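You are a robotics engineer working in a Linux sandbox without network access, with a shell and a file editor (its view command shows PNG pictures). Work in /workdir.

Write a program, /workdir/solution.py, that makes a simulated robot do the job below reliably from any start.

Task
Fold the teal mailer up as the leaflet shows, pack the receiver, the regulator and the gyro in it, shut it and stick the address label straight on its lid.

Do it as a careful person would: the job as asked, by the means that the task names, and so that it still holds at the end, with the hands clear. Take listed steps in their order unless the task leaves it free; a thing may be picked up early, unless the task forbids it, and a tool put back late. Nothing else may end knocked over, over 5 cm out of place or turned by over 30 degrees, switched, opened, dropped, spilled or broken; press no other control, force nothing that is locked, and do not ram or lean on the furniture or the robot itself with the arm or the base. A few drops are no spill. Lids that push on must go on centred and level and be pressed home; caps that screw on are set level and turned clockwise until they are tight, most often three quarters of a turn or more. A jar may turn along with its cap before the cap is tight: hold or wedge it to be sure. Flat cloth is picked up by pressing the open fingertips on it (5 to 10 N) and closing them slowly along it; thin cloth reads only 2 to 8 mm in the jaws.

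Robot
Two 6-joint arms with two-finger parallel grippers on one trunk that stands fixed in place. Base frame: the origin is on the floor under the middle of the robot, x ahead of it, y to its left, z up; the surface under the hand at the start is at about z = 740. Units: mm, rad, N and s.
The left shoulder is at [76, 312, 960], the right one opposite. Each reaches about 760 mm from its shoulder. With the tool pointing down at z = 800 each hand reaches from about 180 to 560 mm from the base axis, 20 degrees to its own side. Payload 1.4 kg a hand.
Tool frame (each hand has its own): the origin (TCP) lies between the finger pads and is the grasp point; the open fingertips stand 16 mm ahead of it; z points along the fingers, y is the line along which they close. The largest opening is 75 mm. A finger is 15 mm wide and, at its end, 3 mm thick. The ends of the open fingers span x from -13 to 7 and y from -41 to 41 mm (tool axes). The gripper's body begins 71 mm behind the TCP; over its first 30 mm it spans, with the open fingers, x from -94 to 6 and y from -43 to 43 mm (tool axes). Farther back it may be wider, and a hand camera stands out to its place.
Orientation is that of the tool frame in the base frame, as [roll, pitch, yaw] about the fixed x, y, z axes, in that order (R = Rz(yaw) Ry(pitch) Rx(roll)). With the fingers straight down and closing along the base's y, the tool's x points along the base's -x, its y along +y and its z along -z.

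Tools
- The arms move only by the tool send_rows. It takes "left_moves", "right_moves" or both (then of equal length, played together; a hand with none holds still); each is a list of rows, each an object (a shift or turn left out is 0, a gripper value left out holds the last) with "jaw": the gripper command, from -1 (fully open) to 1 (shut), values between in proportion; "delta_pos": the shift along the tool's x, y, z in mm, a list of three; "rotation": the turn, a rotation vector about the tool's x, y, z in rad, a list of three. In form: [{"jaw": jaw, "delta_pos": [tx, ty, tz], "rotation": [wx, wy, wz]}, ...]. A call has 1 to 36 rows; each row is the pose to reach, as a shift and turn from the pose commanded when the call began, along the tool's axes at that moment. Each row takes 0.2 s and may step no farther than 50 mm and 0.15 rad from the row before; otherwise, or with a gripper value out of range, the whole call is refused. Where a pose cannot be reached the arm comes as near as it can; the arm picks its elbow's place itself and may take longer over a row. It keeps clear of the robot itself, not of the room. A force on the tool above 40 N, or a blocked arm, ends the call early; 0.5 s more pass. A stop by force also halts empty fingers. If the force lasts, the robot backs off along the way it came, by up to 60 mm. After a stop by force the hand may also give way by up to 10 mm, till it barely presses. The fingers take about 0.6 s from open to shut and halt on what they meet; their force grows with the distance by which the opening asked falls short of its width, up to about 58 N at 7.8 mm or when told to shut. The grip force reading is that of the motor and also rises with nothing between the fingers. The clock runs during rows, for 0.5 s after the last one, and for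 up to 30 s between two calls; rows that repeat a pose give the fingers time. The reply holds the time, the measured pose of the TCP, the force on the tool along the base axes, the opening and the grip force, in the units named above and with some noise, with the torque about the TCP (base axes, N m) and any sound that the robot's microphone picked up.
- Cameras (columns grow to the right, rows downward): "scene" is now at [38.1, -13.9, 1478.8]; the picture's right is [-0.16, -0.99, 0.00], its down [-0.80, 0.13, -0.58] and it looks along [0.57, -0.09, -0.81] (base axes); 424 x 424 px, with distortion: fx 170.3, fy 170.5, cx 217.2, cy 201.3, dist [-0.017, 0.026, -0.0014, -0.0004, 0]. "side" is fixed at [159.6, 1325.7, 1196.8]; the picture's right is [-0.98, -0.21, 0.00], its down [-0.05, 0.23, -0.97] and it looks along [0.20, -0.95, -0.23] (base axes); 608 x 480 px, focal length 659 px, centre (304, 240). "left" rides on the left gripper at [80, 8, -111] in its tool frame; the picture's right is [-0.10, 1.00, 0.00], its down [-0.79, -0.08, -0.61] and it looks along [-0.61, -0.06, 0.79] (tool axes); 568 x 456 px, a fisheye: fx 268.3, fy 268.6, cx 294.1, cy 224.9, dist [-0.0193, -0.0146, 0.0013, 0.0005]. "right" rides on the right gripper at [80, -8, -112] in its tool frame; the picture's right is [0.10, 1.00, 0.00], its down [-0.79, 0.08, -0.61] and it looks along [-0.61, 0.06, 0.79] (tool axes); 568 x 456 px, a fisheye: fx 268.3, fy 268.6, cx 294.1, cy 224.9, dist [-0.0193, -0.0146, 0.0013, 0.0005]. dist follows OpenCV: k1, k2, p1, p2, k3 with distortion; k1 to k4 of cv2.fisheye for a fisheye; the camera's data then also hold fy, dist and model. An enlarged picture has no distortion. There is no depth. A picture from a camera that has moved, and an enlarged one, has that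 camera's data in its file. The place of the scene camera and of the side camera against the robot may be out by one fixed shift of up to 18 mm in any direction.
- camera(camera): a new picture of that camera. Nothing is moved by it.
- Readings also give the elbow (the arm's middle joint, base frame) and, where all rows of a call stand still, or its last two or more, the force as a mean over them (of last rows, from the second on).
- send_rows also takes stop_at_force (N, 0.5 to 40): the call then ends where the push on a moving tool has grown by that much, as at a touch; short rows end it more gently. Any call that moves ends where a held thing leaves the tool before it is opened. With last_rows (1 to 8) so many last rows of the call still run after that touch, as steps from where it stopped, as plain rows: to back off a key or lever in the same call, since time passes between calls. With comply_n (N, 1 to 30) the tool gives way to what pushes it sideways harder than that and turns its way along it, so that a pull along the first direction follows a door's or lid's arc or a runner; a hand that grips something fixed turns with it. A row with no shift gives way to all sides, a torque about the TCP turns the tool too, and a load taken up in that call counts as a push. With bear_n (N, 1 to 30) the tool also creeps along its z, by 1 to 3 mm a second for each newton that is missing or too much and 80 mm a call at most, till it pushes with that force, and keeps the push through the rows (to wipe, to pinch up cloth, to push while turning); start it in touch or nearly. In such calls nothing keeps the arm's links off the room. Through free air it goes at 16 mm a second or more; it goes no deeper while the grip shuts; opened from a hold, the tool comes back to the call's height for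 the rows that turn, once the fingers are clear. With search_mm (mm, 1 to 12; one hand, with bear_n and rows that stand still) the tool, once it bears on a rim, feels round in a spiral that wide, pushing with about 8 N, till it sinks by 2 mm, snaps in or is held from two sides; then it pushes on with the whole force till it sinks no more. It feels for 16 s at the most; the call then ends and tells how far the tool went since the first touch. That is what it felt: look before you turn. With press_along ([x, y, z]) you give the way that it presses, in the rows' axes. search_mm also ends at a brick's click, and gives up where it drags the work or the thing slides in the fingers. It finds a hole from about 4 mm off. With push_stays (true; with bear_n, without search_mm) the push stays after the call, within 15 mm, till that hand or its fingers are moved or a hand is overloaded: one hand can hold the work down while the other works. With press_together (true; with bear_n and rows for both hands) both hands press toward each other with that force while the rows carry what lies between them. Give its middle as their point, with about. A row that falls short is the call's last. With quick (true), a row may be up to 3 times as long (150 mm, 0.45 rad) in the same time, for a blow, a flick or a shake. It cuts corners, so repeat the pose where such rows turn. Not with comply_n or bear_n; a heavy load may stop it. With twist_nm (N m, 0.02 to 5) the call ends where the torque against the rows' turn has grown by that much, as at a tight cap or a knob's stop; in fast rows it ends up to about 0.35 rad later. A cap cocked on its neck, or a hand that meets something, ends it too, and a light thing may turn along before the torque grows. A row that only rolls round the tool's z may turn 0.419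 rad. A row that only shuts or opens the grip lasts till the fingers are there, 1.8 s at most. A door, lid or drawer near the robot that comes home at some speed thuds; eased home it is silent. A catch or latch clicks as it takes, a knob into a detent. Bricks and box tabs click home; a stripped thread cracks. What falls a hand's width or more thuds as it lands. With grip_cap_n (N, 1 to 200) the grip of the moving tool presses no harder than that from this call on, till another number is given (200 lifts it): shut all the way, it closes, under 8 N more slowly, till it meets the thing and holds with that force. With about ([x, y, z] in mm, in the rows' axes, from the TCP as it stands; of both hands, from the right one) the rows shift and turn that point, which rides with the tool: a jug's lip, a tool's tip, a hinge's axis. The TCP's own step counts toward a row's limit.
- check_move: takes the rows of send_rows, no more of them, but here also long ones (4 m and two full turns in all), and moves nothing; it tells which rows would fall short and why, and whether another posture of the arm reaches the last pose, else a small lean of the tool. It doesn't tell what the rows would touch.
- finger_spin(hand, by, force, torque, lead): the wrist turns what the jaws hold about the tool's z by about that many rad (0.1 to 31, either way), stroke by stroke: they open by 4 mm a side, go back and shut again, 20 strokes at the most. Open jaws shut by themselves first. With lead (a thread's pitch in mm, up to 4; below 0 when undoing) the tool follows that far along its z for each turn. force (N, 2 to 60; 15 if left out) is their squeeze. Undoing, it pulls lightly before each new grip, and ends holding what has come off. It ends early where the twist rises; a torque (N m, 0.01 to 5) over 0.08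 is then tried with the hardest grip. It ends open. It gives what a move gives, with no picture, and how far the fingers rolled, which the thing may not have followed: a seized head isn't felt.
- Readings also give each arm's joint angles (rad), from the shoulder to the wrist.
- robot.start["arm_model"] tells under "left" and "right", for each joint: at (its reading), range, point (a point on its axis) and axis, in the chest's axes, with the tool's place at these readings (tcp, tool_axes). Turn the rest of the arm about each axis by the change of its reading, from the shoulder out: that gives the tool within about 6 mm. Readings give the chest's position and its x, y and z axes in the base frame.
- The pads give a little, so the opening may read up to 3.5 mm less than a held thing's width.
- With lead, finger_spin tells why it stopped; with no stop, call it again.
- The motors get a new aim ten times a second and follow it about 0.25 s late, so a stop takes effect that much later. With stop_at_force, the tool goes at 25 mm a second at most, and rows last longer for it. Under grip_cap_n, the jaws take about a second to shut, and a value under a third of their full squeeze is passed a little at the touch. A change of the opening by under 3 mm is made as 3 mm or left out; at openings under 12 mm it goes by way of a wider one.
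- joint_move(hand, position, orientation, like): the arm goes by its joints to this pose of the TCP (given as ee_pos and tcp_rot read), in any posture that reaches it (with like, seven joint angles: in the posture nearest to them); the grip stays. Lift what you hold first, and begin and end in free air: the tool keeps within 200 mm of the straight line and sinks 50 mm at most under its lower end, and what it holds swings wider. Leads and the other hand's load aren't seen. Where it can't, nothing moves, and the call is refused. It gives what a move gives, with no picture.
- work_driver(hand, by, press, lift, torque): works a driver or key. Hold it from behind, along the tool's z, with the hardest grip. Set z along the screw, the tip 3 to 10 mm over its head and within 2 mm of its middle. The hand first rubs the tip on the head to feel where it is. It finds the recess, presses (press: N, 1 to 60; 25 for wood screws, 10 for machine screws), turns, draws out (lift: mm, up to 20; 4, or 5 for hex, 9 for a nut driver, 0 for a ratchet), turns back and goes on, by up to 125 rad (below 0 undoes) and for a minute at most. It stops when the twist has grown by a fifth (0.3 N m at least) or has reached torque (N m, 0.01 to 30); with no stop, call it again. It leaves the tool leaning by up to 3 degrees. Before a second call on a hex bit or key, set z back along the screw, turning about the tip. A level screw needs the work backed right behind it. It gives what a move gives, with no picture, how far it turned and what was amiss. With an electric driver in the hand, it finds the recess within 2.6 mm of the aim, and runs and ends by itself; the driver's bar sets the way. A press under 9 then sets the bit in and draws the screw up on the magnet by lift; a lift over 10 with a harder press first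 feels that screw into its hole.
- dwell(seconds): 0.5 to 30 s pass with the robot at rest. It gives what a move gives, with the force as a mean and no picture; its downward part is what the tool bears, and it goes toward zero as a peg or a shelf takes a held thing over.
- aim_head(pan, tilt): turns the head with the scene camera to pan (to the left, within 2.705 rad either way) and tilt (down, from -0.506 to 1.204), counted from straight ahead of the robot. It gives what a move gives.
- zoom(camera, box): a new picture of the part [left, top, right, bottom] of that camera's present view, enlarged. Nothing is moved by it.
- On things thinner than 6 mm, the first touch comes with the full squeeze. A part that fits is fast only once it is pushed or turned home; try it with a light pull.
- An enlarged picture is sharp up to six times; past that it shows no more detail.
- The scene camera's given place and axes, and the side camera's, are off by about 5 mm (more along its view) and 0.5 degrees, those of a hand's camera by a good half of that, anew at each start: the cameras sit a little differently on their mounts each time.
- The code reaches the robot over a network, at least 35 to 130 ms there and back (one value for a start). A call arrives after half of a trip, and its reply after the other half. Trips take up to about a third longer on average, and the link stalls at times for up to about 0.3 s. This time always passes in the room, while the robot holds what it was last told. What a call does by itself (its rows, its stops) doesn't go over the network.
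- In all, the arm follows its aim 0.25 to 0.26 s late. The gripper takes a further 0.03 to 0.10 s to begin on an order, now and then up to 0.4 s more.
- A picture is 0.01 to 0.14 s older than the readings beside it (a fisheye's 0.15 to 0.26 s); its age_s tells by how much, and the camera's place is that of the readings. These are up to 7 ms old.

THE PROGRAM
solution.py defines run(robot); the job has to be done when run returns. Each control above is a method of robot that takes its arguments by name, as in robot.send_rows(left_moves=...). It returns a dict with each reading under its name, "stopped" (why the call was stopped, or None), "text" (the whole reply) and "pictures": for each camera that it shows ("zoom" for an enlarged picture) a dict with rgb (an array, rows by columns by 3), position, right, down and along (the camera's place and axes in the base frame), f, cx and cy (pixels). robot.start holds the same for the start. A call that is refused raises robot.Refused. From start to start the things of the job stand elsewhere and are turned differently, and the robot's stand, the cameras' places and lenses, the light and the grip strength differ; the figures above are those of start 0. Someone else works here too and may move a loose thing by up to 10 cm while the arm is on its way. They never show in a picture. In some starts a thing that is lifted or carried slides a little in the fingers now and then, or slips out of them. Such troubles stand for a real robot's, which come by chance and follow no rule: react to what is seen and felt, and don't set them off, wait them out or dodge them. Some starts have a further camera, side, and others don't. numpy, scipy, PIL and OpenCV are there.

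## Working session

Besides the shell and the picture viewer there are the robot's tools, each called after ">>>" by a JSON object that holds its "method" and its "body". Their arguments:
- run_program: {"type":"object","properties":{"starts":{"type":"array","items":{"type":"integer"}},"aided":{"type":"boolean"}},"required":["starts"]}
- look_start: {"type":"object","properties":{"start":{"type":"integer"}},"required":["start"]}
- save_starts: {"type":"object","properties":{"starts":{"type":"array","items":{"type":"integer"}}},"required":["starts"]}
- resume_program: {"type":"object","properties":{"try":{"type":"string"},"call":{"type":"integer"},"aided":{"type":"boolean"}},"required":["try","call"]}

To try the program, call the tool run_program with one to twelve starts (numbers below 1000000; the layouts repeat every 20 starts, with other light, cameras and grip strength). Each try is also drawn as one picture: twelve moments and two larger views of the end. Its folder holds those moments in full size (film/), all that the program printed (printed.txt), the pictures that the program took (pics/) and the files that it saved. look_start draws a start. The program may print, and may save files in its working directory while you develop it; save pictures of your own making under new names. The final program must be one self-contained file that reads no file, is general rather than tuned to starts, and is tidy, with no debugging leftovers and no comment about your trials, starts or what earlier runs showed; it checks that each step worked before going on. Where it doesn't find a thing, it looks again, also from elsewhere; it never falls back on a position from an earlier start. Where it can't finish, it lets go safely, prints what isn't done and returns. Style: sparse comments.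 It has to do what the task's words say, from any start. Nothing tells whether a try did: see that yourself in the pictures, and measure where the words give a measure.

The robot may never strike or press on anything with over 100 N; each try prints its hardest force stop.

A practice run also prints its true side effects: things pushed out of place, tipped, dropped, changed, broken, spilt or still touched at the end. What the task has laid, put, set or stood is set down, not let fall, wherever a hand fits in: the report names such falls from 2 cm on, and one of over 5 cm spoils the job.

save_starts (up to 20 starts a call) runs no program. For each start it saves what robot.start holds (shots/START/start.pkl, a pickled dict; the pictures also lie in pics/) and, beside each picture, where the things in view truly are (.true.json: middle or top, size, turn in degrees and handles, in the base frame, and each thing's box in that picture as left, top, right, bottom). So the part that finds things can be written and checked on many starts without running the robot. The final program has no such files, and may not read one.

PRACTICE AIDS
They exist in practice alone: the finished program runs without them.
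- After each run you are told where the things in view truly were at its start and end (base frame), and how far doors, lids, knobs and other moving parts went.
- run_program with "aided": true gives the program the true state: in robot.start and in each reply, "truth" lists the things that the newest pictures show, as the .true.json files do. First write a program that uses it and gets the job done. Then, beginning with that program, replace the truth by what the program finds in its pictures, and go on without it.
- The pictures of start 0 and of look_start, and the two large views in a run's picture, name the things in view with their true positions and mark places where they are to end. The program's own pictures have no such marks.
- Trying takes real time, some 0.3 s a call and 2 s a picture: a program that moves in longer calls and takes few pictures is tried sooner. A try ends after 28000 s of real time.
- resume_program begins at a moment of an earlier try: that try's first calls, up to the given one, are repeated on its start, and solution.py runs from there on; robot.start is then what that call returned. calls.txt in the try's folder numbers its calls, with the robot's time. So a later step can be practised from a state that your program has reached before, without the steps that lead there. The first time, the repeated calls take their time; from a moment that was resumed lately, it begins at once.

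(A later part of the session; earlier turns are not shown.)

View /workdir/pics/a.png

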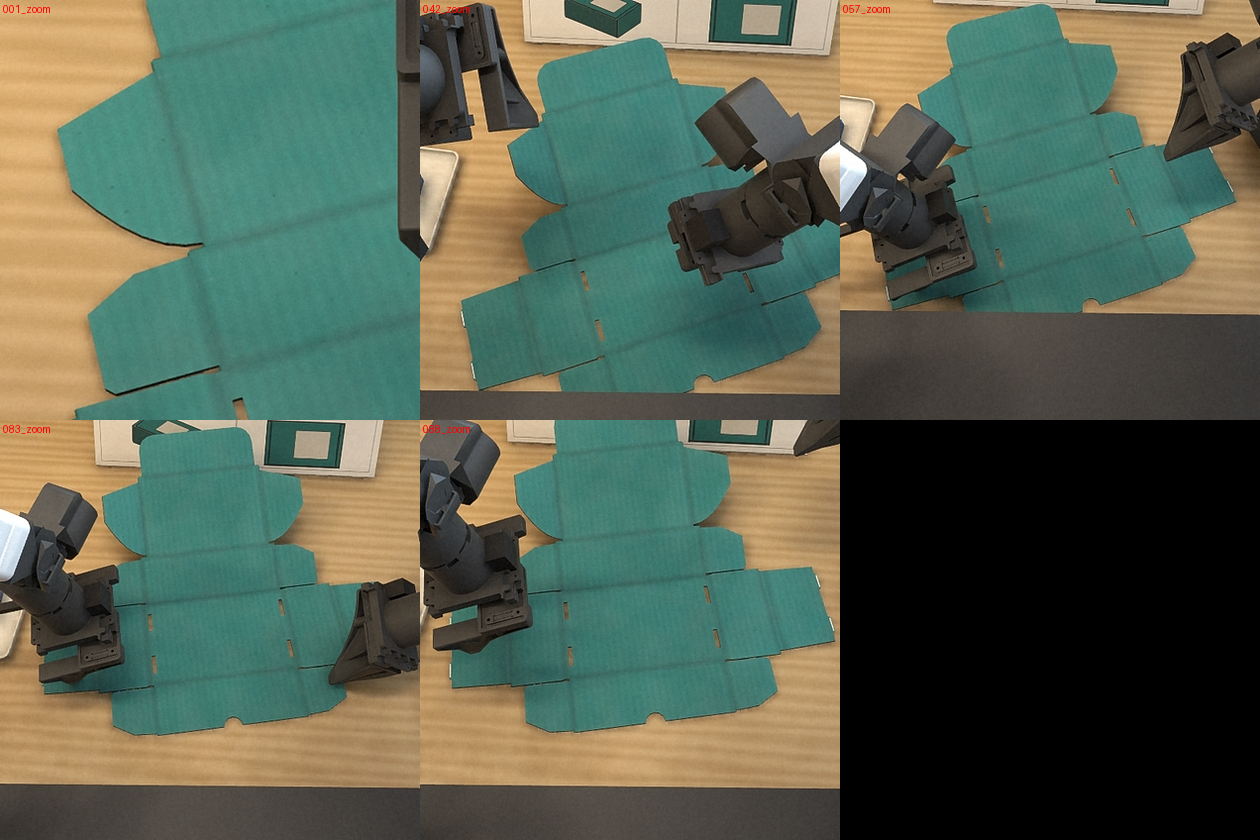

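```bash
cd /workdir; ls; ls dev; wc -l dev/*.py; cat mk; cat dev/core.py
```

```text
__pycache__
dev
dump.py
dump2.py
mk
mont
pics
runs
shots
solution.py
start0
box.py
cal.py
core.py
devlib.py
e.py
e1.py
e2.py
e3.py
e4.py
e5.py
e6.py
geo.py
lag.py
lg.py
lib0.py
mkcal.py
ortho.py
pnp.pkl
pnp.py
steps.py
t1.py
t10.py
t2.py
t3.py
t4.py
t5.py
t6.py
t7.py
t8.py
t9.py
   51 dev/box.py
    1 dev/cal.py
  271 dev/core.py
   43 dev/devlib.py
   10 dev/e.py
   22 dev/e1.py
   17 dev/e2.py
   39 dev/e3.py
   14 dev/e4.py
   37 dev/e5.py
   26 dev/e6.py
   62 dev/geo.py
   17 dev/lag.py
    5 dev/lg.py
   98 dev/lib0.py
   18 dev/mkcal.py
   15 dev/ortho.py
   84 dev/pnp.py
  147 dev/steps.py
   13 dev/t1.py
   13 dev/t10.py
   43 dev/t2.py
   31 dev/t3.py
   48 dev/t4.py
   25 dev/t5.py
   17 dev/t6.py
   11 dev/t7.py
   17 dev/t8.py
   15 dev/t9.py
 1210 total
#!/bin/bash
# mk exp.py [run call]
cd /workdir; { cat dev/core.py dev/box.py dev/cal.py; if [ -n "$2" ]; then echo "STATE = '$(base64 -w0 runs/$(printf %03d $2)_*/state$3.pkl)'"; else echo "STATE = None"; fi; cat dev/devlib.py dev/steps.py $1; } > solution.py; python3 -m py_compile solution.py
import numpy as np
import cv2
from scipy.ndimage import map_coordinates
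from scipy.optimize import least_squares
from scipy.spatial.transform import Rotation

HANDS = ('right', 'left')
SIGN = {'right': 1, 'left': -1}
TABLE = 740.0
TIP = np.array([0.0, 0.0, 16.0])


def V(*v):
    return np.array(v, float)


def unit(v):
    v = np.asarray(v, float)
    return v / np.linalg.norm(v, axis=-1, keepdims=True)


def rx(a):
    c, s = np.cos(a), np.sin(a)
    return np.array([[1, 0, 0], [0, c, -s], [0, s, c]])


def ry(a):
    c, s = np.cos(a), np.sin(a)
    return np.array([[c, 0, s], [0, 1, 0], [-s, 0, c]])


def rz(a):
    c, s = np.cos(a), np.sin(a)
    return np.array([[c, -s, 0], [s, c, 0], [0, 0, 1]])


def turn(w):
    return cv2.Rodrigues(np.array(w, float))[0]


def turn_of(R):
    return Rotation.from_matrix(R).as_rotvec()


def ori(z, x):
    """The tool's axes, from where its fingers point and the side its camera is on."""
    z = unit(z)
    x = unit(np.asarray(x, float) - z * np.dot(x, z))
    return np.stack([x, np.cross(z, x), z], 1)


def cosd(a):
    return np.cos(np.radians(a))


def sind(a):
    return np.sin(np.radians(a))


# ---------------------------------------------------------------- arms

class Arm:
    """Kinematics of one arm, and the map between its readings and its true pose."""
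    UPPER, FORE, BEND, WRIST, FLANGE = 264.0, 252.4, 0.24, 74.0, V(44, 0, 166.3)
    LOW = V(-2.583, -1.535, 0.30, -1.535, 0.035, -2.059)
    HIGH = V(3.019, 2.059, 3.054, 1.535, 3.106, 2.059)
    FRICTION = np.radians([0.2, 0.7, 0.42, 0.28, 0.42, 0.38])
    STIFF = V(80, 80, 80, 11, 11, 11) * 1000
    # joint offsets, base shift, base tilt, camera shift, camera turn
    SPREAD = np.r_[[0.04] * 6, [4.0] * 3, [0.006] * 3, [3.0] * 3, [0.004] * 3]

    def __init__(self, hand):
        self.hand, self.sign = hand, SIGN[hand]
        self.root = V(60, -300 * self.sign, 960)
        self.cal = np.zeros(18)
        self.slack = np.zeros(6)
        self.trim = np.zeros(6)
        self.push = np.zeros(3)
        self.sent = self.goal = self.drive = self.q = None

    def fk(self, q, links=False):
        R = rz(self.sign * q[0])
        shoulder = self.root + R[:, 0] * 20
        elbow = shoulder + R @ V(np.sin(q[1]), 0, np.cos(q[1])) * self.UPPER
        a = q[1] + q[2] - self.BEND
        wrist = elbow + R @ V(np.sin(a), 0, np.cos(a)) * self.FORE
        R = R @ ry(q[1] + q[2] + q[3])
        hub, motor = wrist + R[:, 2] * self.WRIST, R[:, 0]
        R = R @ rx(self.sign * (q[4] - np.pi / 2)) @ rz(self.sign * q[5])
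        p = hub + R @ self.FLANGE
        return (p, R, shoulder, elbow, wrist, hub, motor) if links else (p, R)

    def ik(self, p, R):
        """Joint angles for a pose, and how far they stay from their ends (rad)."""
        w = p - R @ self.FLANGE - self.root
        yaw = np.arctan2(w[1], w[0])
        Q = rz(-yaw) @ R
        pitch = np.arctan2(Q[0, 2], Q[2, 2]) % (2 * np.pi)
        Q = ry(-pitch) @ Q
        swing = np.arctan2(-Q[1, 2], Q[2, 2])
        Q = rx(-swing) @ Q
        u = np.hypot(w[0], w[1]) - 20 - self.WRIST * np.sin(pitch)
        v = w[2] - self.WRIST * np.cos(pitch)
        c = (u * u + v * v - self.UPPER ** 2 - self.FORE ** 2) / (2 * self.UPPER * self.FORE)
        e = np.arccos(np.clip(c, -1, 1))
        lift = np.arctan2(u, v) - np.arctan2(self.FORE * np.sin(e), self.UPPER + self.FORE * np.cos(e))
        q = V(self.sign * yaw, lift, e + self.BEND, pitch - lift - e - self.BEND,
              np.pi / 2 + self.sign * swing, self.sign * np.arctan2(Q[1, 0], Q[0, 0]))
        return q, min((q - self.LOW).min(), (self.HIGH - q).min()) - max(c - 1, 0) * 2

    def jacobian(self, q):
        """How the fingertips move with each joint."""
        p, R, shoulder, elbow, wrist, hub, motor = self.fk(q, True)
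        across = rz(self.sign * q[0])[:, 1]
        axes = np.array([V(0, 0, self.sign), across, across, across, motor * self.sign, R[:, 2] * self.sign])
        return np.cross(axes, p + R @ TIP - np.array([self.root, shoulder, elbow, wrist, hub, hub])).T

    def true(self, q, cal=None):
        cal = self.cal if cal is None else cal
        p, R = self.fk(q + cal[:6])
        B = turn(cal[9:12])
        return self.root + cal[6:9] + B @ (p - self.root), B @ R

    def solve(self, p, R):
        """The readings at which the tool truly has this pose."""
        B = turn(self.cal[9:12])
        q, _ = self.ik(self.root + B.T @ (p - self.root - self.cal[6:9]), B.T @ R)
        q = q - self.cal[:6]
        return q, min((q - self.LOW).min(), (self.HIGH - q).min())


def project(cam, P):
    d = (np.asarray(P, float) - cam['p']) @ cam['R']
    x, y, z = d[..., 0], d[..., 1], d[..., 2]
    k = cam['dist']
    if cam['fisheye']:
        r = np.hypot(x, y) + 1e-9
        t = np.arctan2(r, z)
        s = np.minimum(t, 1.5) ** 2
        t = t * (1 + s * (k[0] + s * (k[1] + s * (k[2] + s * k[3]))))
        x, y = x * t / r, y * t / r
    else:
        z = np.maximum(z, 1e-3)
        x, y = x / z, y / z
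        if k is not None:
            s = np.minimum(x * x + y * y, 4)
            g = 1 + s * (k[0] + s * (k[1] + s * k[4]))
            x, y = (x * g + 2 * k[2] * x * y + k[3] * (s + 2 * x * x),
                    y * g + k[2] * (s + 2 * y * y) + 2 * k[3] * x * y)
    return np.stack([cam['cx'] + cam['f'] * x, cam['cy'] + cam['fy'] * y], -1)


def camera_of(pic):
    R = Rotation.from_matrix(np.stack([pic['right'], pic['down'], pic['along']], 1)).as_matrix()
    return dict(rgb=np.asarray(pic['rgb']), p=V(*pic['position']), R=R, f=pic['f'], fy=pic.get('fy', pic['f']),
                cx=pic['cx'], cy=pic['cy'], dist=pic.get('dist'), fisheye=pic.get('model') == 'fisheye')


class Motion:
    """Moves both hands along paths of true poses."""

    def __init__(self, robot):
        self.robot = robot
        self.arm = {h: Arm(h) for h in HANDS}
        self.note(robot.start)
        for h in HANDS:
            self.resync(h)

    def note(self, reply):
        if 'left_ee_pos' in reply:
            self.reply = reply
            for h, arm in self.arm.items():
                arm.read = (V(*reply[h + '_ee_pos']), Rotation.from_euler('xyz', reply[h + '_tcp_rot']).as_matrix())
                arm.q = arm.ik(*arm.read)[0]
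        return reply

    def call(self, name, **args):
        return self.note(getattr(self.robot, name)(**args))

    def resync(self, h):
        arm = self.arm[h]
        arm.sent, arm.goal, arm.drive = arm.read, arm.q, arm.q
        arm.slack, arm.trim, arm.push = np.zeros(6), np.zeros(6), np.zeros(3)

    def pose(self, h):
        """True pose of the fingertips."""
        p, R = self.arm[h].true(self.arm[h].q)
        return p + R @ TIP, R

    def aim(self, h):
        p, R = self.arm[h].true(self.arm[h].goal)
        return p + R @ TIP, R

    def width(self, h):
        return self.reply[h + '_gripper_width']

    def move(self, paths, speed=200.0, rate=0.6, **extra):
        """paths: for each hand a list of (fingertip place, axes, jaw, force); None keeps a value."""
        at = {h: (*self.aim(h), self.arm[h].push) for h in paths}
        steps = {h: [] for h in paths}
        for k in range(max(len(w) for w in paths.values())):
            legs, n = {}, 1
            for h, way in paths.items():
                p, R, jaw, F = (*way[min(k, len(way) - 1)], None, None, None)[:4]
                p, R, F = (old if new is None else np.asarray(new, float) for old, new in zip(at[h], (p, R, F)))
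                spin = turn_of(at[h][1].T @ R)
                legs[h] = (p, R, F, spin, jaw)
                n = max(n, np.linalg.norm(p - at[h][0]) / (0.2 * speed), np.linalg.norm(spin) / (0.2 * rate),
                        np.linalg.norm(F - at[h][2]) / 2)
            n = int(np.ceil(n - 1e-6))
            for h, (p, R, F, spin, jaw) in legs.items():
                p0, R0, F0 = at[h]
                for t in np.arange(1, n + 1) / n:
                    Q = R0 @ turn(spin * t)
                    q, _ = self.arm[h].solve(p0 + (p - p0) * t - Q @ TIP, Q)
                    steps[h].append((q, jaw, F0 + (F - F0) * t))
                at[h] = (p, R, F)
        return self.play(steps, **extra)

    def travel(self, goals, speed=250.0):
        """Goes by the joints, through free air, to these poses (fingertip place, axes, jaw)."""
        ends = {h: self.arm[h].solve(p - R @ TIP, R)[0] for h, (p, R, _) in goals.items()}
        n = 1
        for h, q in ends.items():
            way = [self.arm[h].fk(u) for u in np.linspace(self.arm[h].goal, q, 21)]
            for (p0, R0), (p1, R1) in zip(way, way[1:]):
                n = max(n, 20 * np.linalg.norm(p1 - p0) / (0.2 * min(speed, 200)), 20 * np.linalg.norm(turn_of(R0.T @ R1)) / 0.11)
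        n = int(np.ceil(n)) + 1
        return self.play({h: [(u, goals[h][2], np.zeros(3)) for u in np.linspace(self.arm[h].goal, q, n + 1)[1:]]
                          for h, q in ends.items()})

    def settle(self, *hands):
        """Takes up the sag of arms that stand in free air."""
        for h in hands:
            arm = self.arm[h]
            arm.trim = np.clip(arm.trim + 0.7 * (arm.goal - arm.q), -0.02, 0.02)

    def drives(self, h, seq):
        """Joint commands that make up for friction and give the force asked at the fingertips."""
        arm = self.arm[h]
        out = [(arm.ik(*arm.sent)[0], None)]
        for q, jaw, force in seq:
            drive = q + arm.jacobian(q).T @ force / arm.STIFF
            arm.slack = np.clip(arm.slack + (drive - arm.drive) / 0.004, -1, 1)
            arm.goal, arm.drive, arm.push = q, drive, force
            out.append((np.clip(drive + arm.slack * arm.FRICTION + arm.trim, arm.LOW + 0.003, arm.HIGH - 0.003), jaw))
        return out

    def play(self, steps, **extra):
        drives = {h: self.drives(h, seq) for h, seq in steps.items()}
        poses = {h: [] for h in steps}
        for k in range(1, len(next(iter(drives.values())))):
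            ends = [(self.arm[h].fk(d[k - 1][0]), self.arm[h].fk(d[k][0])) for h, d in drives.items()]
            n = 1 + int(max(max(np.linalg.norm(b[0] - a[0]) / 46, np.linalg.norm(turn_of(a[1].T @ b[1])) / 0.14) for a, b in ends))
            for h, d in drives.items():
                poses[h] += [(*self.arm[h].fk(q), d[k][1]) for q in np.linspace(d[k - 1][0], d[k][0], n + 1)[1:]]
        for first in range(0, len(next(iter(poses.values()))), 36):
            args = {}
            for h, seq in poses.items():
                p0, R0 = self.arm[h].sent
                args[h + '_moves'] = [{'delta_pos': (R0.T @ (p - p0)).tolist(), 'rotation': turn_of(R0.T @ R).tolist(),
                                       **({} if jaw is None else {'jaw': float(jaw)})} for p, R, jaw in seq[first:first + 36]]
                self.arm[h].sent = seq[first:first + 36][-1][:2]
            reply = self.call('send_rows', **args, **extra)
            if reply['stopped'] or 'hand out of reach' in reply['text']:
                for h in HANDS if reply['stopped'] else steps:
                    self.resync(h)
                return False
        return True
```

```bash
cd /workdir; cat dev/box.py dev/devlib.py dev/steps.py dev/e.py
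```

```text
# ---------------------------------------------------------------- the mailer
# Its frame: the middle of the base on the table, x along it to the right, y toward the lid.

CARD = 3.0
FRONT, SIDE, EAR, LID, TUCK, WING, TOP, INNER = 56.5, 93.2, 90.0, 119.1, 228.4, 83.0, 156.3, 163.05


def both(half):
    return half + [(-x, y) for x, y in half[::-1]]


def make_panels():
    """For each panel: its parent, a point of its crease, the way it extends, its flat outline."""
    ear = [(90, 60), (138.6, 60), (142.2, 63.5), (142.2, 101.5), (117.4, 115.4), (90, 117.5)]
    wing = [(83, 121.5), (95, 125), (108, 132), (121, 145.3), (135.4, 167.8), (135.4, 203), (83, 221.7)]
    panels = {
        'base': (None, (0, 0), (0, 1), both([(SIDE, -FRONT), (SIDE, FRONT)])),
        'front': ('base', (0, -FRONT), (0, -1), both([(4, -109), (10, -114), (11, -119.3), (90, -119.3), (90, -FRONT)])),
        'back': ('base', (0, FRONT), (0, 1), both([(90, FRONT), (90, LID)])),
        'lid': ('back', (0, LID), (0, 1), both([(82.7, LID), (82.7, TUCK)])),
        'tuck': ('lid', (0, TUCK), (0, 1), both([(77, TUCK), (77, 266), (74.5, 275), (67, 282.5), (58, 285)]))}
    for s, tag in ((1, '+'), (-1, '-')):
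        for name, parent, at, outline in (
                ('front ear', 'front', EAR, [(x, -y) for x, y in ear[::-1]]), ('back ear', 'back', EAR, ear),
                ('wing', 'lid', WING, wing),
                ('outer', 'base', SIDE, [(SIDE, -56.8), (TOP, -56.8), (TOP, 56.8), (SIDE, 56.8)]),
                ('top', 'outer' + tag, TOP, [(TOP, -53.3), (INNER, -53.3), (INNER, 53.3), (TOP, 53.3)]),
                ('inner', 'top' + tag, INNER, [(INNER, -53.3), (224, -50.7), (224, 50.7), (INNER, 53.3)])):
            panels[name + tag] = (parent, (s * at, 0), (s, 0), [(s * x, y) for x, y in outline[::s]])
    return panels


PANELS = make_panels()


def fold(angles):
    """For each panel the turn and shift that take its flat points to their places."""
    frames = {}
    for name, (parent, at, way, _) in PANELS.items():
        R, t = frames.get(parent, (np.eye(3), np.zeros(3)))
        Q = turn(V(way[1], -way[0], 0) * np.radians(angles.get(name, 0)))
        c = V(*at, CARD / 2)
        frames[name] = (R @ Q, t + R @ (c - Q @ c))
    return frames


def folded(panel, point, angles):
    R, t = fold(angles)[panel]
    return R @ V(*point) + t


import pickle, base64
np.set_printoptions(precision=1, suppress=True, linewidth=200)
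SHORT = {'front wall':'F','back wall':'B','lid':'L','right outer wall':'Ro','right wall top':'Rt','right inner wall':'Ri','left outer wall':'Lo','left wall top':'Lt','left inner wall':'Li','right front ear':'Rfe','left front ear':'Lfe','right back ear':'Rbe','left back ear':'Lbe','right lid wing':'Rw','left lid wing':'Lw','tuck flap':'T'}
class Base(Motion):
    def __init__(s, robot):
        s.log = []; s.T = {}; s.n = 0
        super().__init__(robot)
        if STATE:
            st = pickle.loads(base64.b64decode(STATE))
            for h in HANDS: s.arm[h].__dict__.update(st['arm'][h])
            s.O, s.M, s.cams, s.n = st['O'], st['M'], st['cams'], st['n']
        else:
            s.frame(); s.cams = {k: camera_of(v) for k, v in robot.start['pictures'].items()}
            for c in s.cams.values(): c.pop('rgb')
            key = tuple(s.T['teal mailer']['centre'][:2])
            for h in HANDS:
                if key in CAL: s.arm[h].cal = V(*CAL[key][h])
    def mark(s):
        pickle.dump(dict(arm={h: s.arm[h].__dict__ for h in HANDS}, O=s.O, M=s.M, cams=s.cams, n=s.n), open(f'state{s.n}.pkl', 'wb')); print('MARK', s.n)
    def note(s, r):
        for t in r.get('truth', []): s.T[t['name'].replace('teal mailer ', '')] = t
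        return super().note(r)
    def call(s, name, **k):
        r = super().call(name, **k); s.n += 1; s.log.append((name, k, r))
        e = ' | '.join(l for l in r['text'].split('\n') if not l.startswith(('left_', 'right_', 'clock', 'chest', 'head', 'left joints allow', 'right joints allow', 'stops so far')))
        if e and name not in ('zoom', 'camera'): print(f'[{s.n}]  !', e[:250])
        return r
    def frame(s):
        m = s.T['teal mailer']; s.O = V(m['centre'][0], m['centre'][1], 740); s.M = rz(np.radians(m['yaw']))
    def tip(s, sd, k=0): return V(sd,1,1)*(s.M.T@(s.aim(HANDS[::sd][k])[0]-s.O))
    def st(s, sd, tag='', both=False):
        tr = {t['name'].replace('teal mailer ', ''): t for t in s.reply.get('truth', [])}
        m = tr.get('teal mailer'); S = V(sd,1,1); I = lambda v: ','.join(f'{x:.0f}' for x in np.round(v)+0.)
        mm = '' if m is None else f"box {I(s.M.T@(V(*m['centre'])-s.O))} {m['yaw']-np.degrees(np.arctan2(s.M[1,0], s.M[0,0])):.0f}" + (f" t{m['tilt']}" if m['tilt'] else '')
        o = ''
        for h in HANDS[::sd][:1+both]:
            o += f" {h[0]} {I(S*(s.M.T@(s.pose(h)[0]-s.O)))} d {I(S*(s.M.T@(s.aim(h)[0]-s.pose(h)[0])))} F {I(S*(s.M.T@V(*s.reply[h+'_force'])))}" + (f" w{s.width(h):.0f}" if s.width(h) > 1 else '')
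        print(f'[{s.n}]', tag, o, mm, ' '.join(f"{SHORT.get(n, n)}={t['now']:.0f}" for n, t in tr.items() if 'now' in t and abs(t['now']) > 1.5))
    def lk(s, cam, P, half):
        c = s.cams[cam]; u = project(c, s.O+s.M@V(*P)); half *= c['f']/np.linalg.norm(s.O+s.M@V(*P)-c['p'])
        return s.call('zoom', camera=cam, box=[float(u[0]-half), float(u[1]-half), float(u[0]+half), float(u[1]+half)])
    def cam(s, c): return s.call('camera', camera=c)
    def save(s): s.mark(); pickle.dump(s.log, open('log.pkl', 'wb'))
# ---------------------------------------------------------------- the job
# Steps are written for the right hand at work and the left one holding; s = -1 mirrors them.

SHUT, OPEN = 1.0, -1.0
UP = V(0, 0, 1)


def jaw_for(width):
    return 1 - width / 37.5


def at(p=None, R=None, jaw=None, F=None):
    return p, R, jaw, F


def corner(R, way):
    """From the middle of the shut fingertips to their corner that lies farthest this way."""
    return R @ (np.tanh(8 * (R.T @ V(*way))) * V(6.5, 3, 0))


class Job(Base):
    def hands(self, s):
        return HANDS[::s]

    def world(self, s, point):
        p, R, jaw, F = (*point, None, None, None)[:4]
        M = self.M * V(s, 1, 1)
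        return (None if p is None else self.O + M @ V(*p), None if R is None else M @ R * V(1, s, 1), jaw,
                None if F is None else M @ V(*F))

    def go(self, s, work=None, hold=None, speed=150.0, rate=0.55, **extra):
        paths = {h: [self.world(s, w) for w in (way if isinstance(way, list) else [way])]
                 for h, way in zip(self.hands(s), (work, hold)) if way is not None}
        return self.move(paths, speed, rate, **extra)

    def fly(self, s, work=None, hold=None):
        return self.travel({h: self.world(s, w)[:3] for h, w in zip(self.hands(s), (work, hold)) if w is not None})

    def margin(self, s, point):
        p, R = self.world(s, point)[:2]
        return self.arm[self.hands(s)[0]].solve(p - R @ TIP, R)[1]

    def land(self, s, work=None, hold=None, height=120):
        """Brings fingertips from above down on these points (place, axes, jaw), gently."""
        def over(w, z):
            return None if w is None else at(V(*w[0]) - corner(w[1], -UP) + UP * z, w[1], (*w, SHUT)[2])
        self.fly(s, over(work, height), over(hold, height))
        self.go(s, over(work, 14), over(hold, 14))
        self.settle(*[h for h, w in zip(self.hands(s), (work, hold)) if w is not None])
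        self.go(s, over(work, -1), over(hold, -1), speed=12)

    def rise(self, *hands, by=110):
        self.move({h: [at(F=np.zeros(3)), at(self.aim(h)[0] + UP * by)] for h in hands})

    def pry(self, s, panel, edge, R, push, lift, top):
        """Stands one finger pad against a flap's edge, pushes toward its crease and rises till it stays up."""
        out = V(*PANELS[panel][2], 0)
        lead = -30 * R[:, 1] * np.sign(R[:, 1] @ out) + UP * 5 * abs(R[2, 0])
        start = V(*edge) + lead + 9 * out
        self.fly(s, at(start + UP * 70, R, jaw_for(60)))
        self.go(s, at(start + UP * 12), speed=80)
        self.settle(self.hands(s)[0])
        self.go(s, [at(start - UP), at(F=-2 * UP)], speed=12)
        self.go(s, [at(V(*edge) + lead - UP, F=-1.5 * out - 2 * UP)], speed=10)
        self.st(s, 'slide')  #D
        brace = lambda f: at(F=0.5 * f * out - 18 * UP)
        ramp = np.linspace(2, push, 6)
        self.go(s, [at(F=-f * out - 3 * UP) for f in ramp], [brace(f) for f in ramp])
        self.st(s, 'edge')  #D
        for a in np.linspace(0, top, 8)[1:]:
            along, across = out * cosd(a) + UP * sind(a), UP * cosd(a) - out * sind(a)
            self.go(s, at(folded(panel, edge, {panel: a}) + lead, F=lift * min(a / 14, 1) * across - push * along), speed=25)
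            self.st(s, round(a))  #D
        back = folded(panel, edge, {panel: top / 2}) + lead
        self.go(s, [at(back, F=(0, 0, 0)), at(back + 10 * out + 25 * UP)], brace(0), speed=60)
        self.st(s, 'free')  #D

    def lift_lid(self):
        R = ori((-0.09, 0.12, -1), (0, -1, 0))
        H = ori((0.45, 0.35, -1), (-0.45, -0.35, 0))
        s = max((1, -1), key=lambda s: self.margin(s, ((138, 181, 0), R)))
        print(s, np.degrees(self.margin(s, ((138, 181, 0), R))), np.degrees(self.margin(-s, ((40, 160, 0), H * V(-1, 1, 1)[:, None] * V(1, -1, 1)))))  #D
        self.land(s, hold=((-40, 160, CARD), H, OPEN), height=80)
        self.go(s, hold=at(F=(0, 0, -18)))
        self.mark()  #D
        self.pry(s, 'wing+', (135.4, 183, 0), R, 12, 4, 52)
        def grip(a, force=0):
            Q = fold({'back': a, 'wing+': 55})['wing+'][0] @ rz(np.radians(a * 0.6 - 15))
            return at(folded('wing+', (112, 184, CARD / 2), {'back': a, 'wing+': 55}), Q @ ori((-1, 0, 0), (0, -1, 0)),
                      F=(0, -force * sind(a), force * cosd(a)))
        L = grip(0)[1]
        low = V(124, 184, 3) + 30 * L[:, 1] * np.sign(L[2, 1])
        self.go(s, [at(low + V(30, 0, 35), L), at(low + V(30, 0, 0))], speed=80)
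        self.go(s, at(low), speed=40)
        self.st(s, 'under')  #D
        self.go(s, [grip(0), at(jaw=SHUT)], grip_cap_n=20)
        self.st(s, 'pinch')  #D
        self.go(s, hold=[at(F=(0, 0, 0)), at((-40, 160, 25)), at((-50, -10, 25), ori((0.45, 0.2, -1), (-1, 0, 0)), SHUT), at((-50, -10, 12))])
        self.go(s, hold=[at((-50, -10, 3)), at(F=(0, 0, -16))], speed=15)
        self.mark()  #D
        for a in range(16, 81, 16):
            self.go(s, [grip(a - 8, 3), grip(a, 3)], speed=50)
            self.st(s, a)  #D
        self.go(s, [grip(a) for a in (65, 50, 40)], speed=80)
        self.go(s, [at(jaw=OPEN)] * 2)
        self.go(s, at(self.tip(s) - 50 * grip(40)[1][:, 2]))
        self.st(s, 'free')  #D
        self.rise(*HANDS, by=60)
        return s

    def wing_arc(self, *angles):
        return [at(folded('wing+', (120, 184, -np.interp(a, (15, 90, 150, 180), (22, 10, 5, 3))), {'back': a}),
                   F=np.interp(a, (40, 80), (0, 2)) * V(0, -sind(a), cosd(a))) for a in angles]

    def crease_back(self, s, rest, top):
        R = ori((-1, 0.25, -1), (0, -1, 0))
        start = self.wing_arc(rest)[0][0]
        self.fly(s, at(start + V(50, 0, 70), R, SHUT))
        self.land(s, hold=((-190, 0, CARD), ori((0.3, 0, -1), (-1, 0, 0)), OPEN))
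        self.go(s, hold=at(F=(0, 0, -20)))
        self.go(s, [at(start + V(45, 0, 0)), at(start)], speed=80)
        angles = np.linspace(rest, top, 13)[1:]
        for k in range(0, 12, 3):
            self.go(s, self.wing_arc(*angles[k:k + 3]), speed=60)
            self.st(s, round(angles[k + 2]))  #D
        self.lk('scene', (0, 0, 30), 260)  #D
        self.go(s, [w[:3] + ((0, 0, 0),) for w in self.wing_arc(*np.linspace(top, top * 0.45, 6))], speed=80)
        self.go(s, at(self.tip(s) + V(50, 0, 10)))
        self.st(s, 'free')  #D
        self.rise(*HANDS, by=60)

    def drag(self, O, M):
        R = ori((-0.3, 0.25, -1), (1, -0.3, 0))
        L = ori((0.3, 0.25, -1), (-1, -0.3, 0))
        self.land(1, ((150, 0, CARD), R), ((-150, 0, CARD), L))
        self.go(1, at(F=(0, 0, -4)), at(F=(0, 0, -4)))
        self.st(1, 'down')  #D
        paths = {}
        for h in HANDS:
            p, Q = self.aim(h)
            goal = O + M @ self.M.T @ (p - self.O)
            F = 1.5 * unit(goal - p) - 4 * UP
            paths[h] = [at(F=F), at(goal, M @ self.M.T @ Q), at(F=-4 * UP)]
        self.move(paths, speed=30)
        self.st(1, 'dragged')  #D
        self.rise(*HANDS)

def run(robot):
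    b = Job(robot)
    b.lk('scene', (-60,140,0), 100)
    s = b.lift_lid(); b.mark()
    b.lk('scene', (0,100,0), 250)
    b.crease_back(-s, 33, 120); b.mark()
    b.frame(); b.drag(V(400,0,740), rz(-np.pi/2)); b.st(1); b.frame(); b.mark()
    b.crease_back(-s, 55, 180)
    b.lk('scene', (0,0,0), 250)
    b.save()
```

```bash
cd /workdir; cat dev/geo.py; cat dev/cal.py; cat mont
```

```text
"""offline checks: hand shape, distances, drawing"""
import sys; sys.path.insert(0,'/workdir/dev')
exec(open('/workdir/dev/core.py').read()+open('/workdir/dev/box.py').read())
from scipy.spatial import cKDTree
np.set_printoptions(precision=1, suppress=True, linewidth=200)
def _finger():
    P=[]
    for z in np.arange(16,-59,-4.):
        x0=np.interp(-z,[-16,32,43,53],[-6,-48,-60,-94]); t=np.interp(-z,[-16,12,60],[3,7,25])
        for x in np.linspace(x0,6.5,max(int((6.5-x0)/5),2)+1): P+=[(x,0,z),(x,t,z)]
        for y in np.arange(0,t,5): P+=[(x0,y,z),(6.5,y,z)]
    return np.array(P)
FING=_finger()
def _box(lo,hi,d=8):
    g=np.stack(np.meshgrid(*[np.linspace(a,b,int((b-a)/d)+2) for a,b in zip(lo,hi)],indexing='ij'),-1).reshape(-1,3)
    return g[((g==lo)|(g==hi)).any(1)]
def _cyl(a,b,r,d=9):
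    a,b=V(*a),V(*b); z=unit(b-a); x=unit(np.cross(z,[.3,.5,.81])); y=np.cross(z,x)
    return np.array([a+(b-a)*t+r*(np.cos(u)*x+np.sin(u)*y) for t in np.linspace(0,1,int(np.linalg.norm(b-a)/d)+2) for u in np.arange(0,6.28,d/r)]+[a,b])
BODY=np.vstack([_box((-94,-43,-86),(6,43,-60)),_cyl((-44,0,-86),(-44,0,-195),29),_box((-92,-15,-108),(-72,15,-86))])
CAMB=np.vstack([_box((-15,-5,-126),(80,5,-116)),_box((74,-18,-134),(100,18,-106))])
def parts(arm,q,width):
    p,R,sh,el,wr,hub,mo=arm.fk(q,True)
    f=np.vstack([(FING+[0,width/2,0])*[1,s,1] for s in (1,-1)])
    ac=rz(arm.sign*q[0])[:,1]
    return dict(finger=p+f@R.T, body=p+BODY@R.T, cam=p+CAMB@R.T,
        wrist=np.vstack([_cyl(hub-mo*30,hub-mo*100,31),_cyl(wr-ac*42,wr+ac*42,33),_cyl(wr,hub,40)]), fore=_cyl(wr,el,36,14))
def sheet(angles,d=4):
    out={}
    for n,(R,t) in fold(angles).items():
        o=np.array(PANELS[n][3],np.float32); lo,hi=o.min(0),o.max(0)
        g=[(x,y) for x in np.arange(lo[0],hi[0],d) for y in np.arange(lo[1],hi[1],d) if cv2.pointPolygonTest(o,(float(x),float(y)),False)>0]
        for a,b in zip(o,np.roll(o,1,0)): g+=[a+(b-a)*u for u in np.linspace(0,1,int(np.linalg.norm(b-a)/2)+2)]
        g=np.array(g); out[n]=np.c_[g,np.full(len(g),1.5)]@R.T+t
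    return out
def plank(P):
    d=np.maximum(np.abs(P-[0,0,830])-[160,450,30],0); return np.linalg.norm(d,axis=1).min()
def frame(x,y,yaw): return V(x,y,740),rz(np.radians(yaw))
def check(F,angles,tag='',draw=None,**hands):
    """hands: r=(tip,R,width) in the M frame"""
    O,M=F; S=sheet(angles); names=np.concatenate([[n]*len(v) for n,v in S.items()]); T=cKDTree(np.vstack(list(S.values()))); H={}; out=tag
    for k,(tip,R,w) in hands.items():
        a=Arm({'r':'right','l':'left'}[k]); q,m=a.ik(O+M@V(*tip)-M@R@TIP,M@R); P=parts(a,q,w); j=np.minimum(q-a.LOW,a.HIGH-q).argmin()
        out+=f' | {k} m{np.degrees(m):.0f}(j{j+1}) plank{plank(np.vstack(list(P.values()))):.0f}'
        P={n:(v-O)@M for n,v in P.items()}; H[k]=P
        for n,v in P.items():
            d,i=T.query(v); b=d.argmin()
            if d[b]<15: out+=f' {n}:{names[i[b]]}={d[b]-1.5:.0f}'
            if n!='finger' and v[:,2].min()<15: out+=f' {n}:table={v[:,2].min():.0f}'
    if len(H)==2:
        d=[(cKDTree(v).query(u)[0].min(),n,m) for n,u in H['r'].items() for m,v in H['l'].items()]; d=min(d); out+=f' | gap {d[0]:.0f} {d[1]}-{d[2]}'
    print(out)
    if draw is not None:
        ims=[]
        for A in (V([1,0,0],[0,-1,0],[0,0,1]),V([1,0,0],[0,0,-1],[0,-1,0]),V([0,1,0],[0,0,-1],[1,0,0])):
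            im=np.full((330,420,3),255,np.uint8); L=[(np.vstack(list(S.values())),(150,150,0))]+[(v,{'finger':(0,0,200),'cam':(0,160,0)}.get(n,(60,60,60) if k=='r' else (160,100,100))) for k in H for n,v in H[k].items() if n!='fore']
            Q=np.vstack([v@A.T for v,c in L]); C=np.vstack([np.tile(c,(len(v),1)) for v,c in L]); o=Q[:,2].argsort(); u=(Q[o,:2]*.75+[210,165 if A[2,2] else 300]).astype(int); ok=(u>=0).all(1)&(u<[420,330]).all(1)
            im[u[ok,1],u[ok,0]]=C[o][ok]; cv2.putText(im,tag,(3,12),0,.4,(0,0,0)); ims.append(im)
        draw.append(np.hstack(ims))
def show(draw): cv2.imwrite('/workdir/pics/a.png',np.vstack(draw))
LAY=[(334,-87,-80),(237,4,-77),(294,-36,-70),(259,39,-109),(258,-112,-104),(399,-82,-75),(279,-43,-100),(263,-44,-102),(263,9,-109),(394,142,-101),(356,-23,-76),(333,47,-114),(411,-11,-71),(349,-32,-84),(374,-110,-62),(257,-3,-98),(277,-100,-113),(348,-40,-73),(311,-14,-72),(281,49,-76)]
def mir(tip,z,x,w=0,s=1): m=V(s,1,1); return (V(*tip)*m,ori(V(*z)*m,V(*x)*m),w)
CAL = {(411.0, -11.0): {'right': [0.0008, 0.01148, 0.00837, -0.03124, 0.00302, -0.01464, -4.59955, 0.11589, -0.26241, 0.00281, -0.01384, 2e-05, 1.34242, 0.73727, -2.49785, 0.00238, -0.00402, -0.0002], 'left': [-0.00039, 0.01224, 0.00276, -0.0532, 0.00367, 0.02911, -12.75252, 1.85851, -0.01804, -0.0022, -0.01505, 1e-05, -0.51115, 0.9101, 3.50931, -0.00337, 0.00496, -0.00036]}, (311.0, -14.0): {'right': [0.00931, 0.00351, 0.0086, 0.05354, 0.03232, 0.00409, 14.34997, 2.37398, -4.30891, 0.00384, -0.01067, 0.00021, -1.09736, 4.05773, -1.59504, 0.0054, -0.00078, -0.00028], 'left': [-0.00404, 0.01447, 0.01053, 0.00871, -0.02895, 0.07699, 5.99885, 6.58538, -1.35213, 0.00122, -0.019, 9e-05, -3.37281, -0.90681, -2.31684, 0.00171, -0.00273, -0.0007]}}
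#!/usr/bin/env python3
import sys,glob
from PIL import Image, ImageDraw
# mont run cols size n1 n2 ...   (numbers of pics, or all)
run=sorted(glob.glob(f'/workdir/runs/{int(sys.argv[1]):03d}_*'))[0] if sys.argv[1].isdigit() else sys.argv[1]
cols=int(sys.argv[2]); W=int(sys.argv[3]); fs=[]
for a in sys.argv[4:] or ['all']:
    if a=='all': fs+=[f for f in sorted(glob.glob(run+'/pics/*.png')) if '/000_' not in f]
    elif '-' in a and a.replace('-','').isdigit():
        lo,hi=map(int,a.split('-'))
        for n in range(lo,hi+1): fs+=sorted(glob.glob(run+f'/pics/{n:03d}_*.png'))
    elif a.isdigit(): fs+=sorted(glob.glob(run+f'/pics/{int(a):03d}_*.png'))
    else: fs+=sorted(glob.glob(run+'/'+a))
ims=[Image.open(f).convert('RGB') for f in fs]
ims=[m.resize((W,int(m.size[1]*W/m.size[0])),Image.LANCZOS) for m in ims]
H=max(m.size[1] for m in ims); rows=(len(ims)+cols-1)//cols
o=Image.new('RGB',(W*min(cols,len(ims)),H*rows))
for i,(m,f) in enumerate(zip(ims,fs)):
    ImageDraw.Draw(m).text((3,3),f.split('/')[-1][:-4],fill=(255,0,0)); o.paste(m,((i%cols)*W,(i//cols)*H))
o.save('/workdir/pics/a.png'); print(o.size,len(ims))
```

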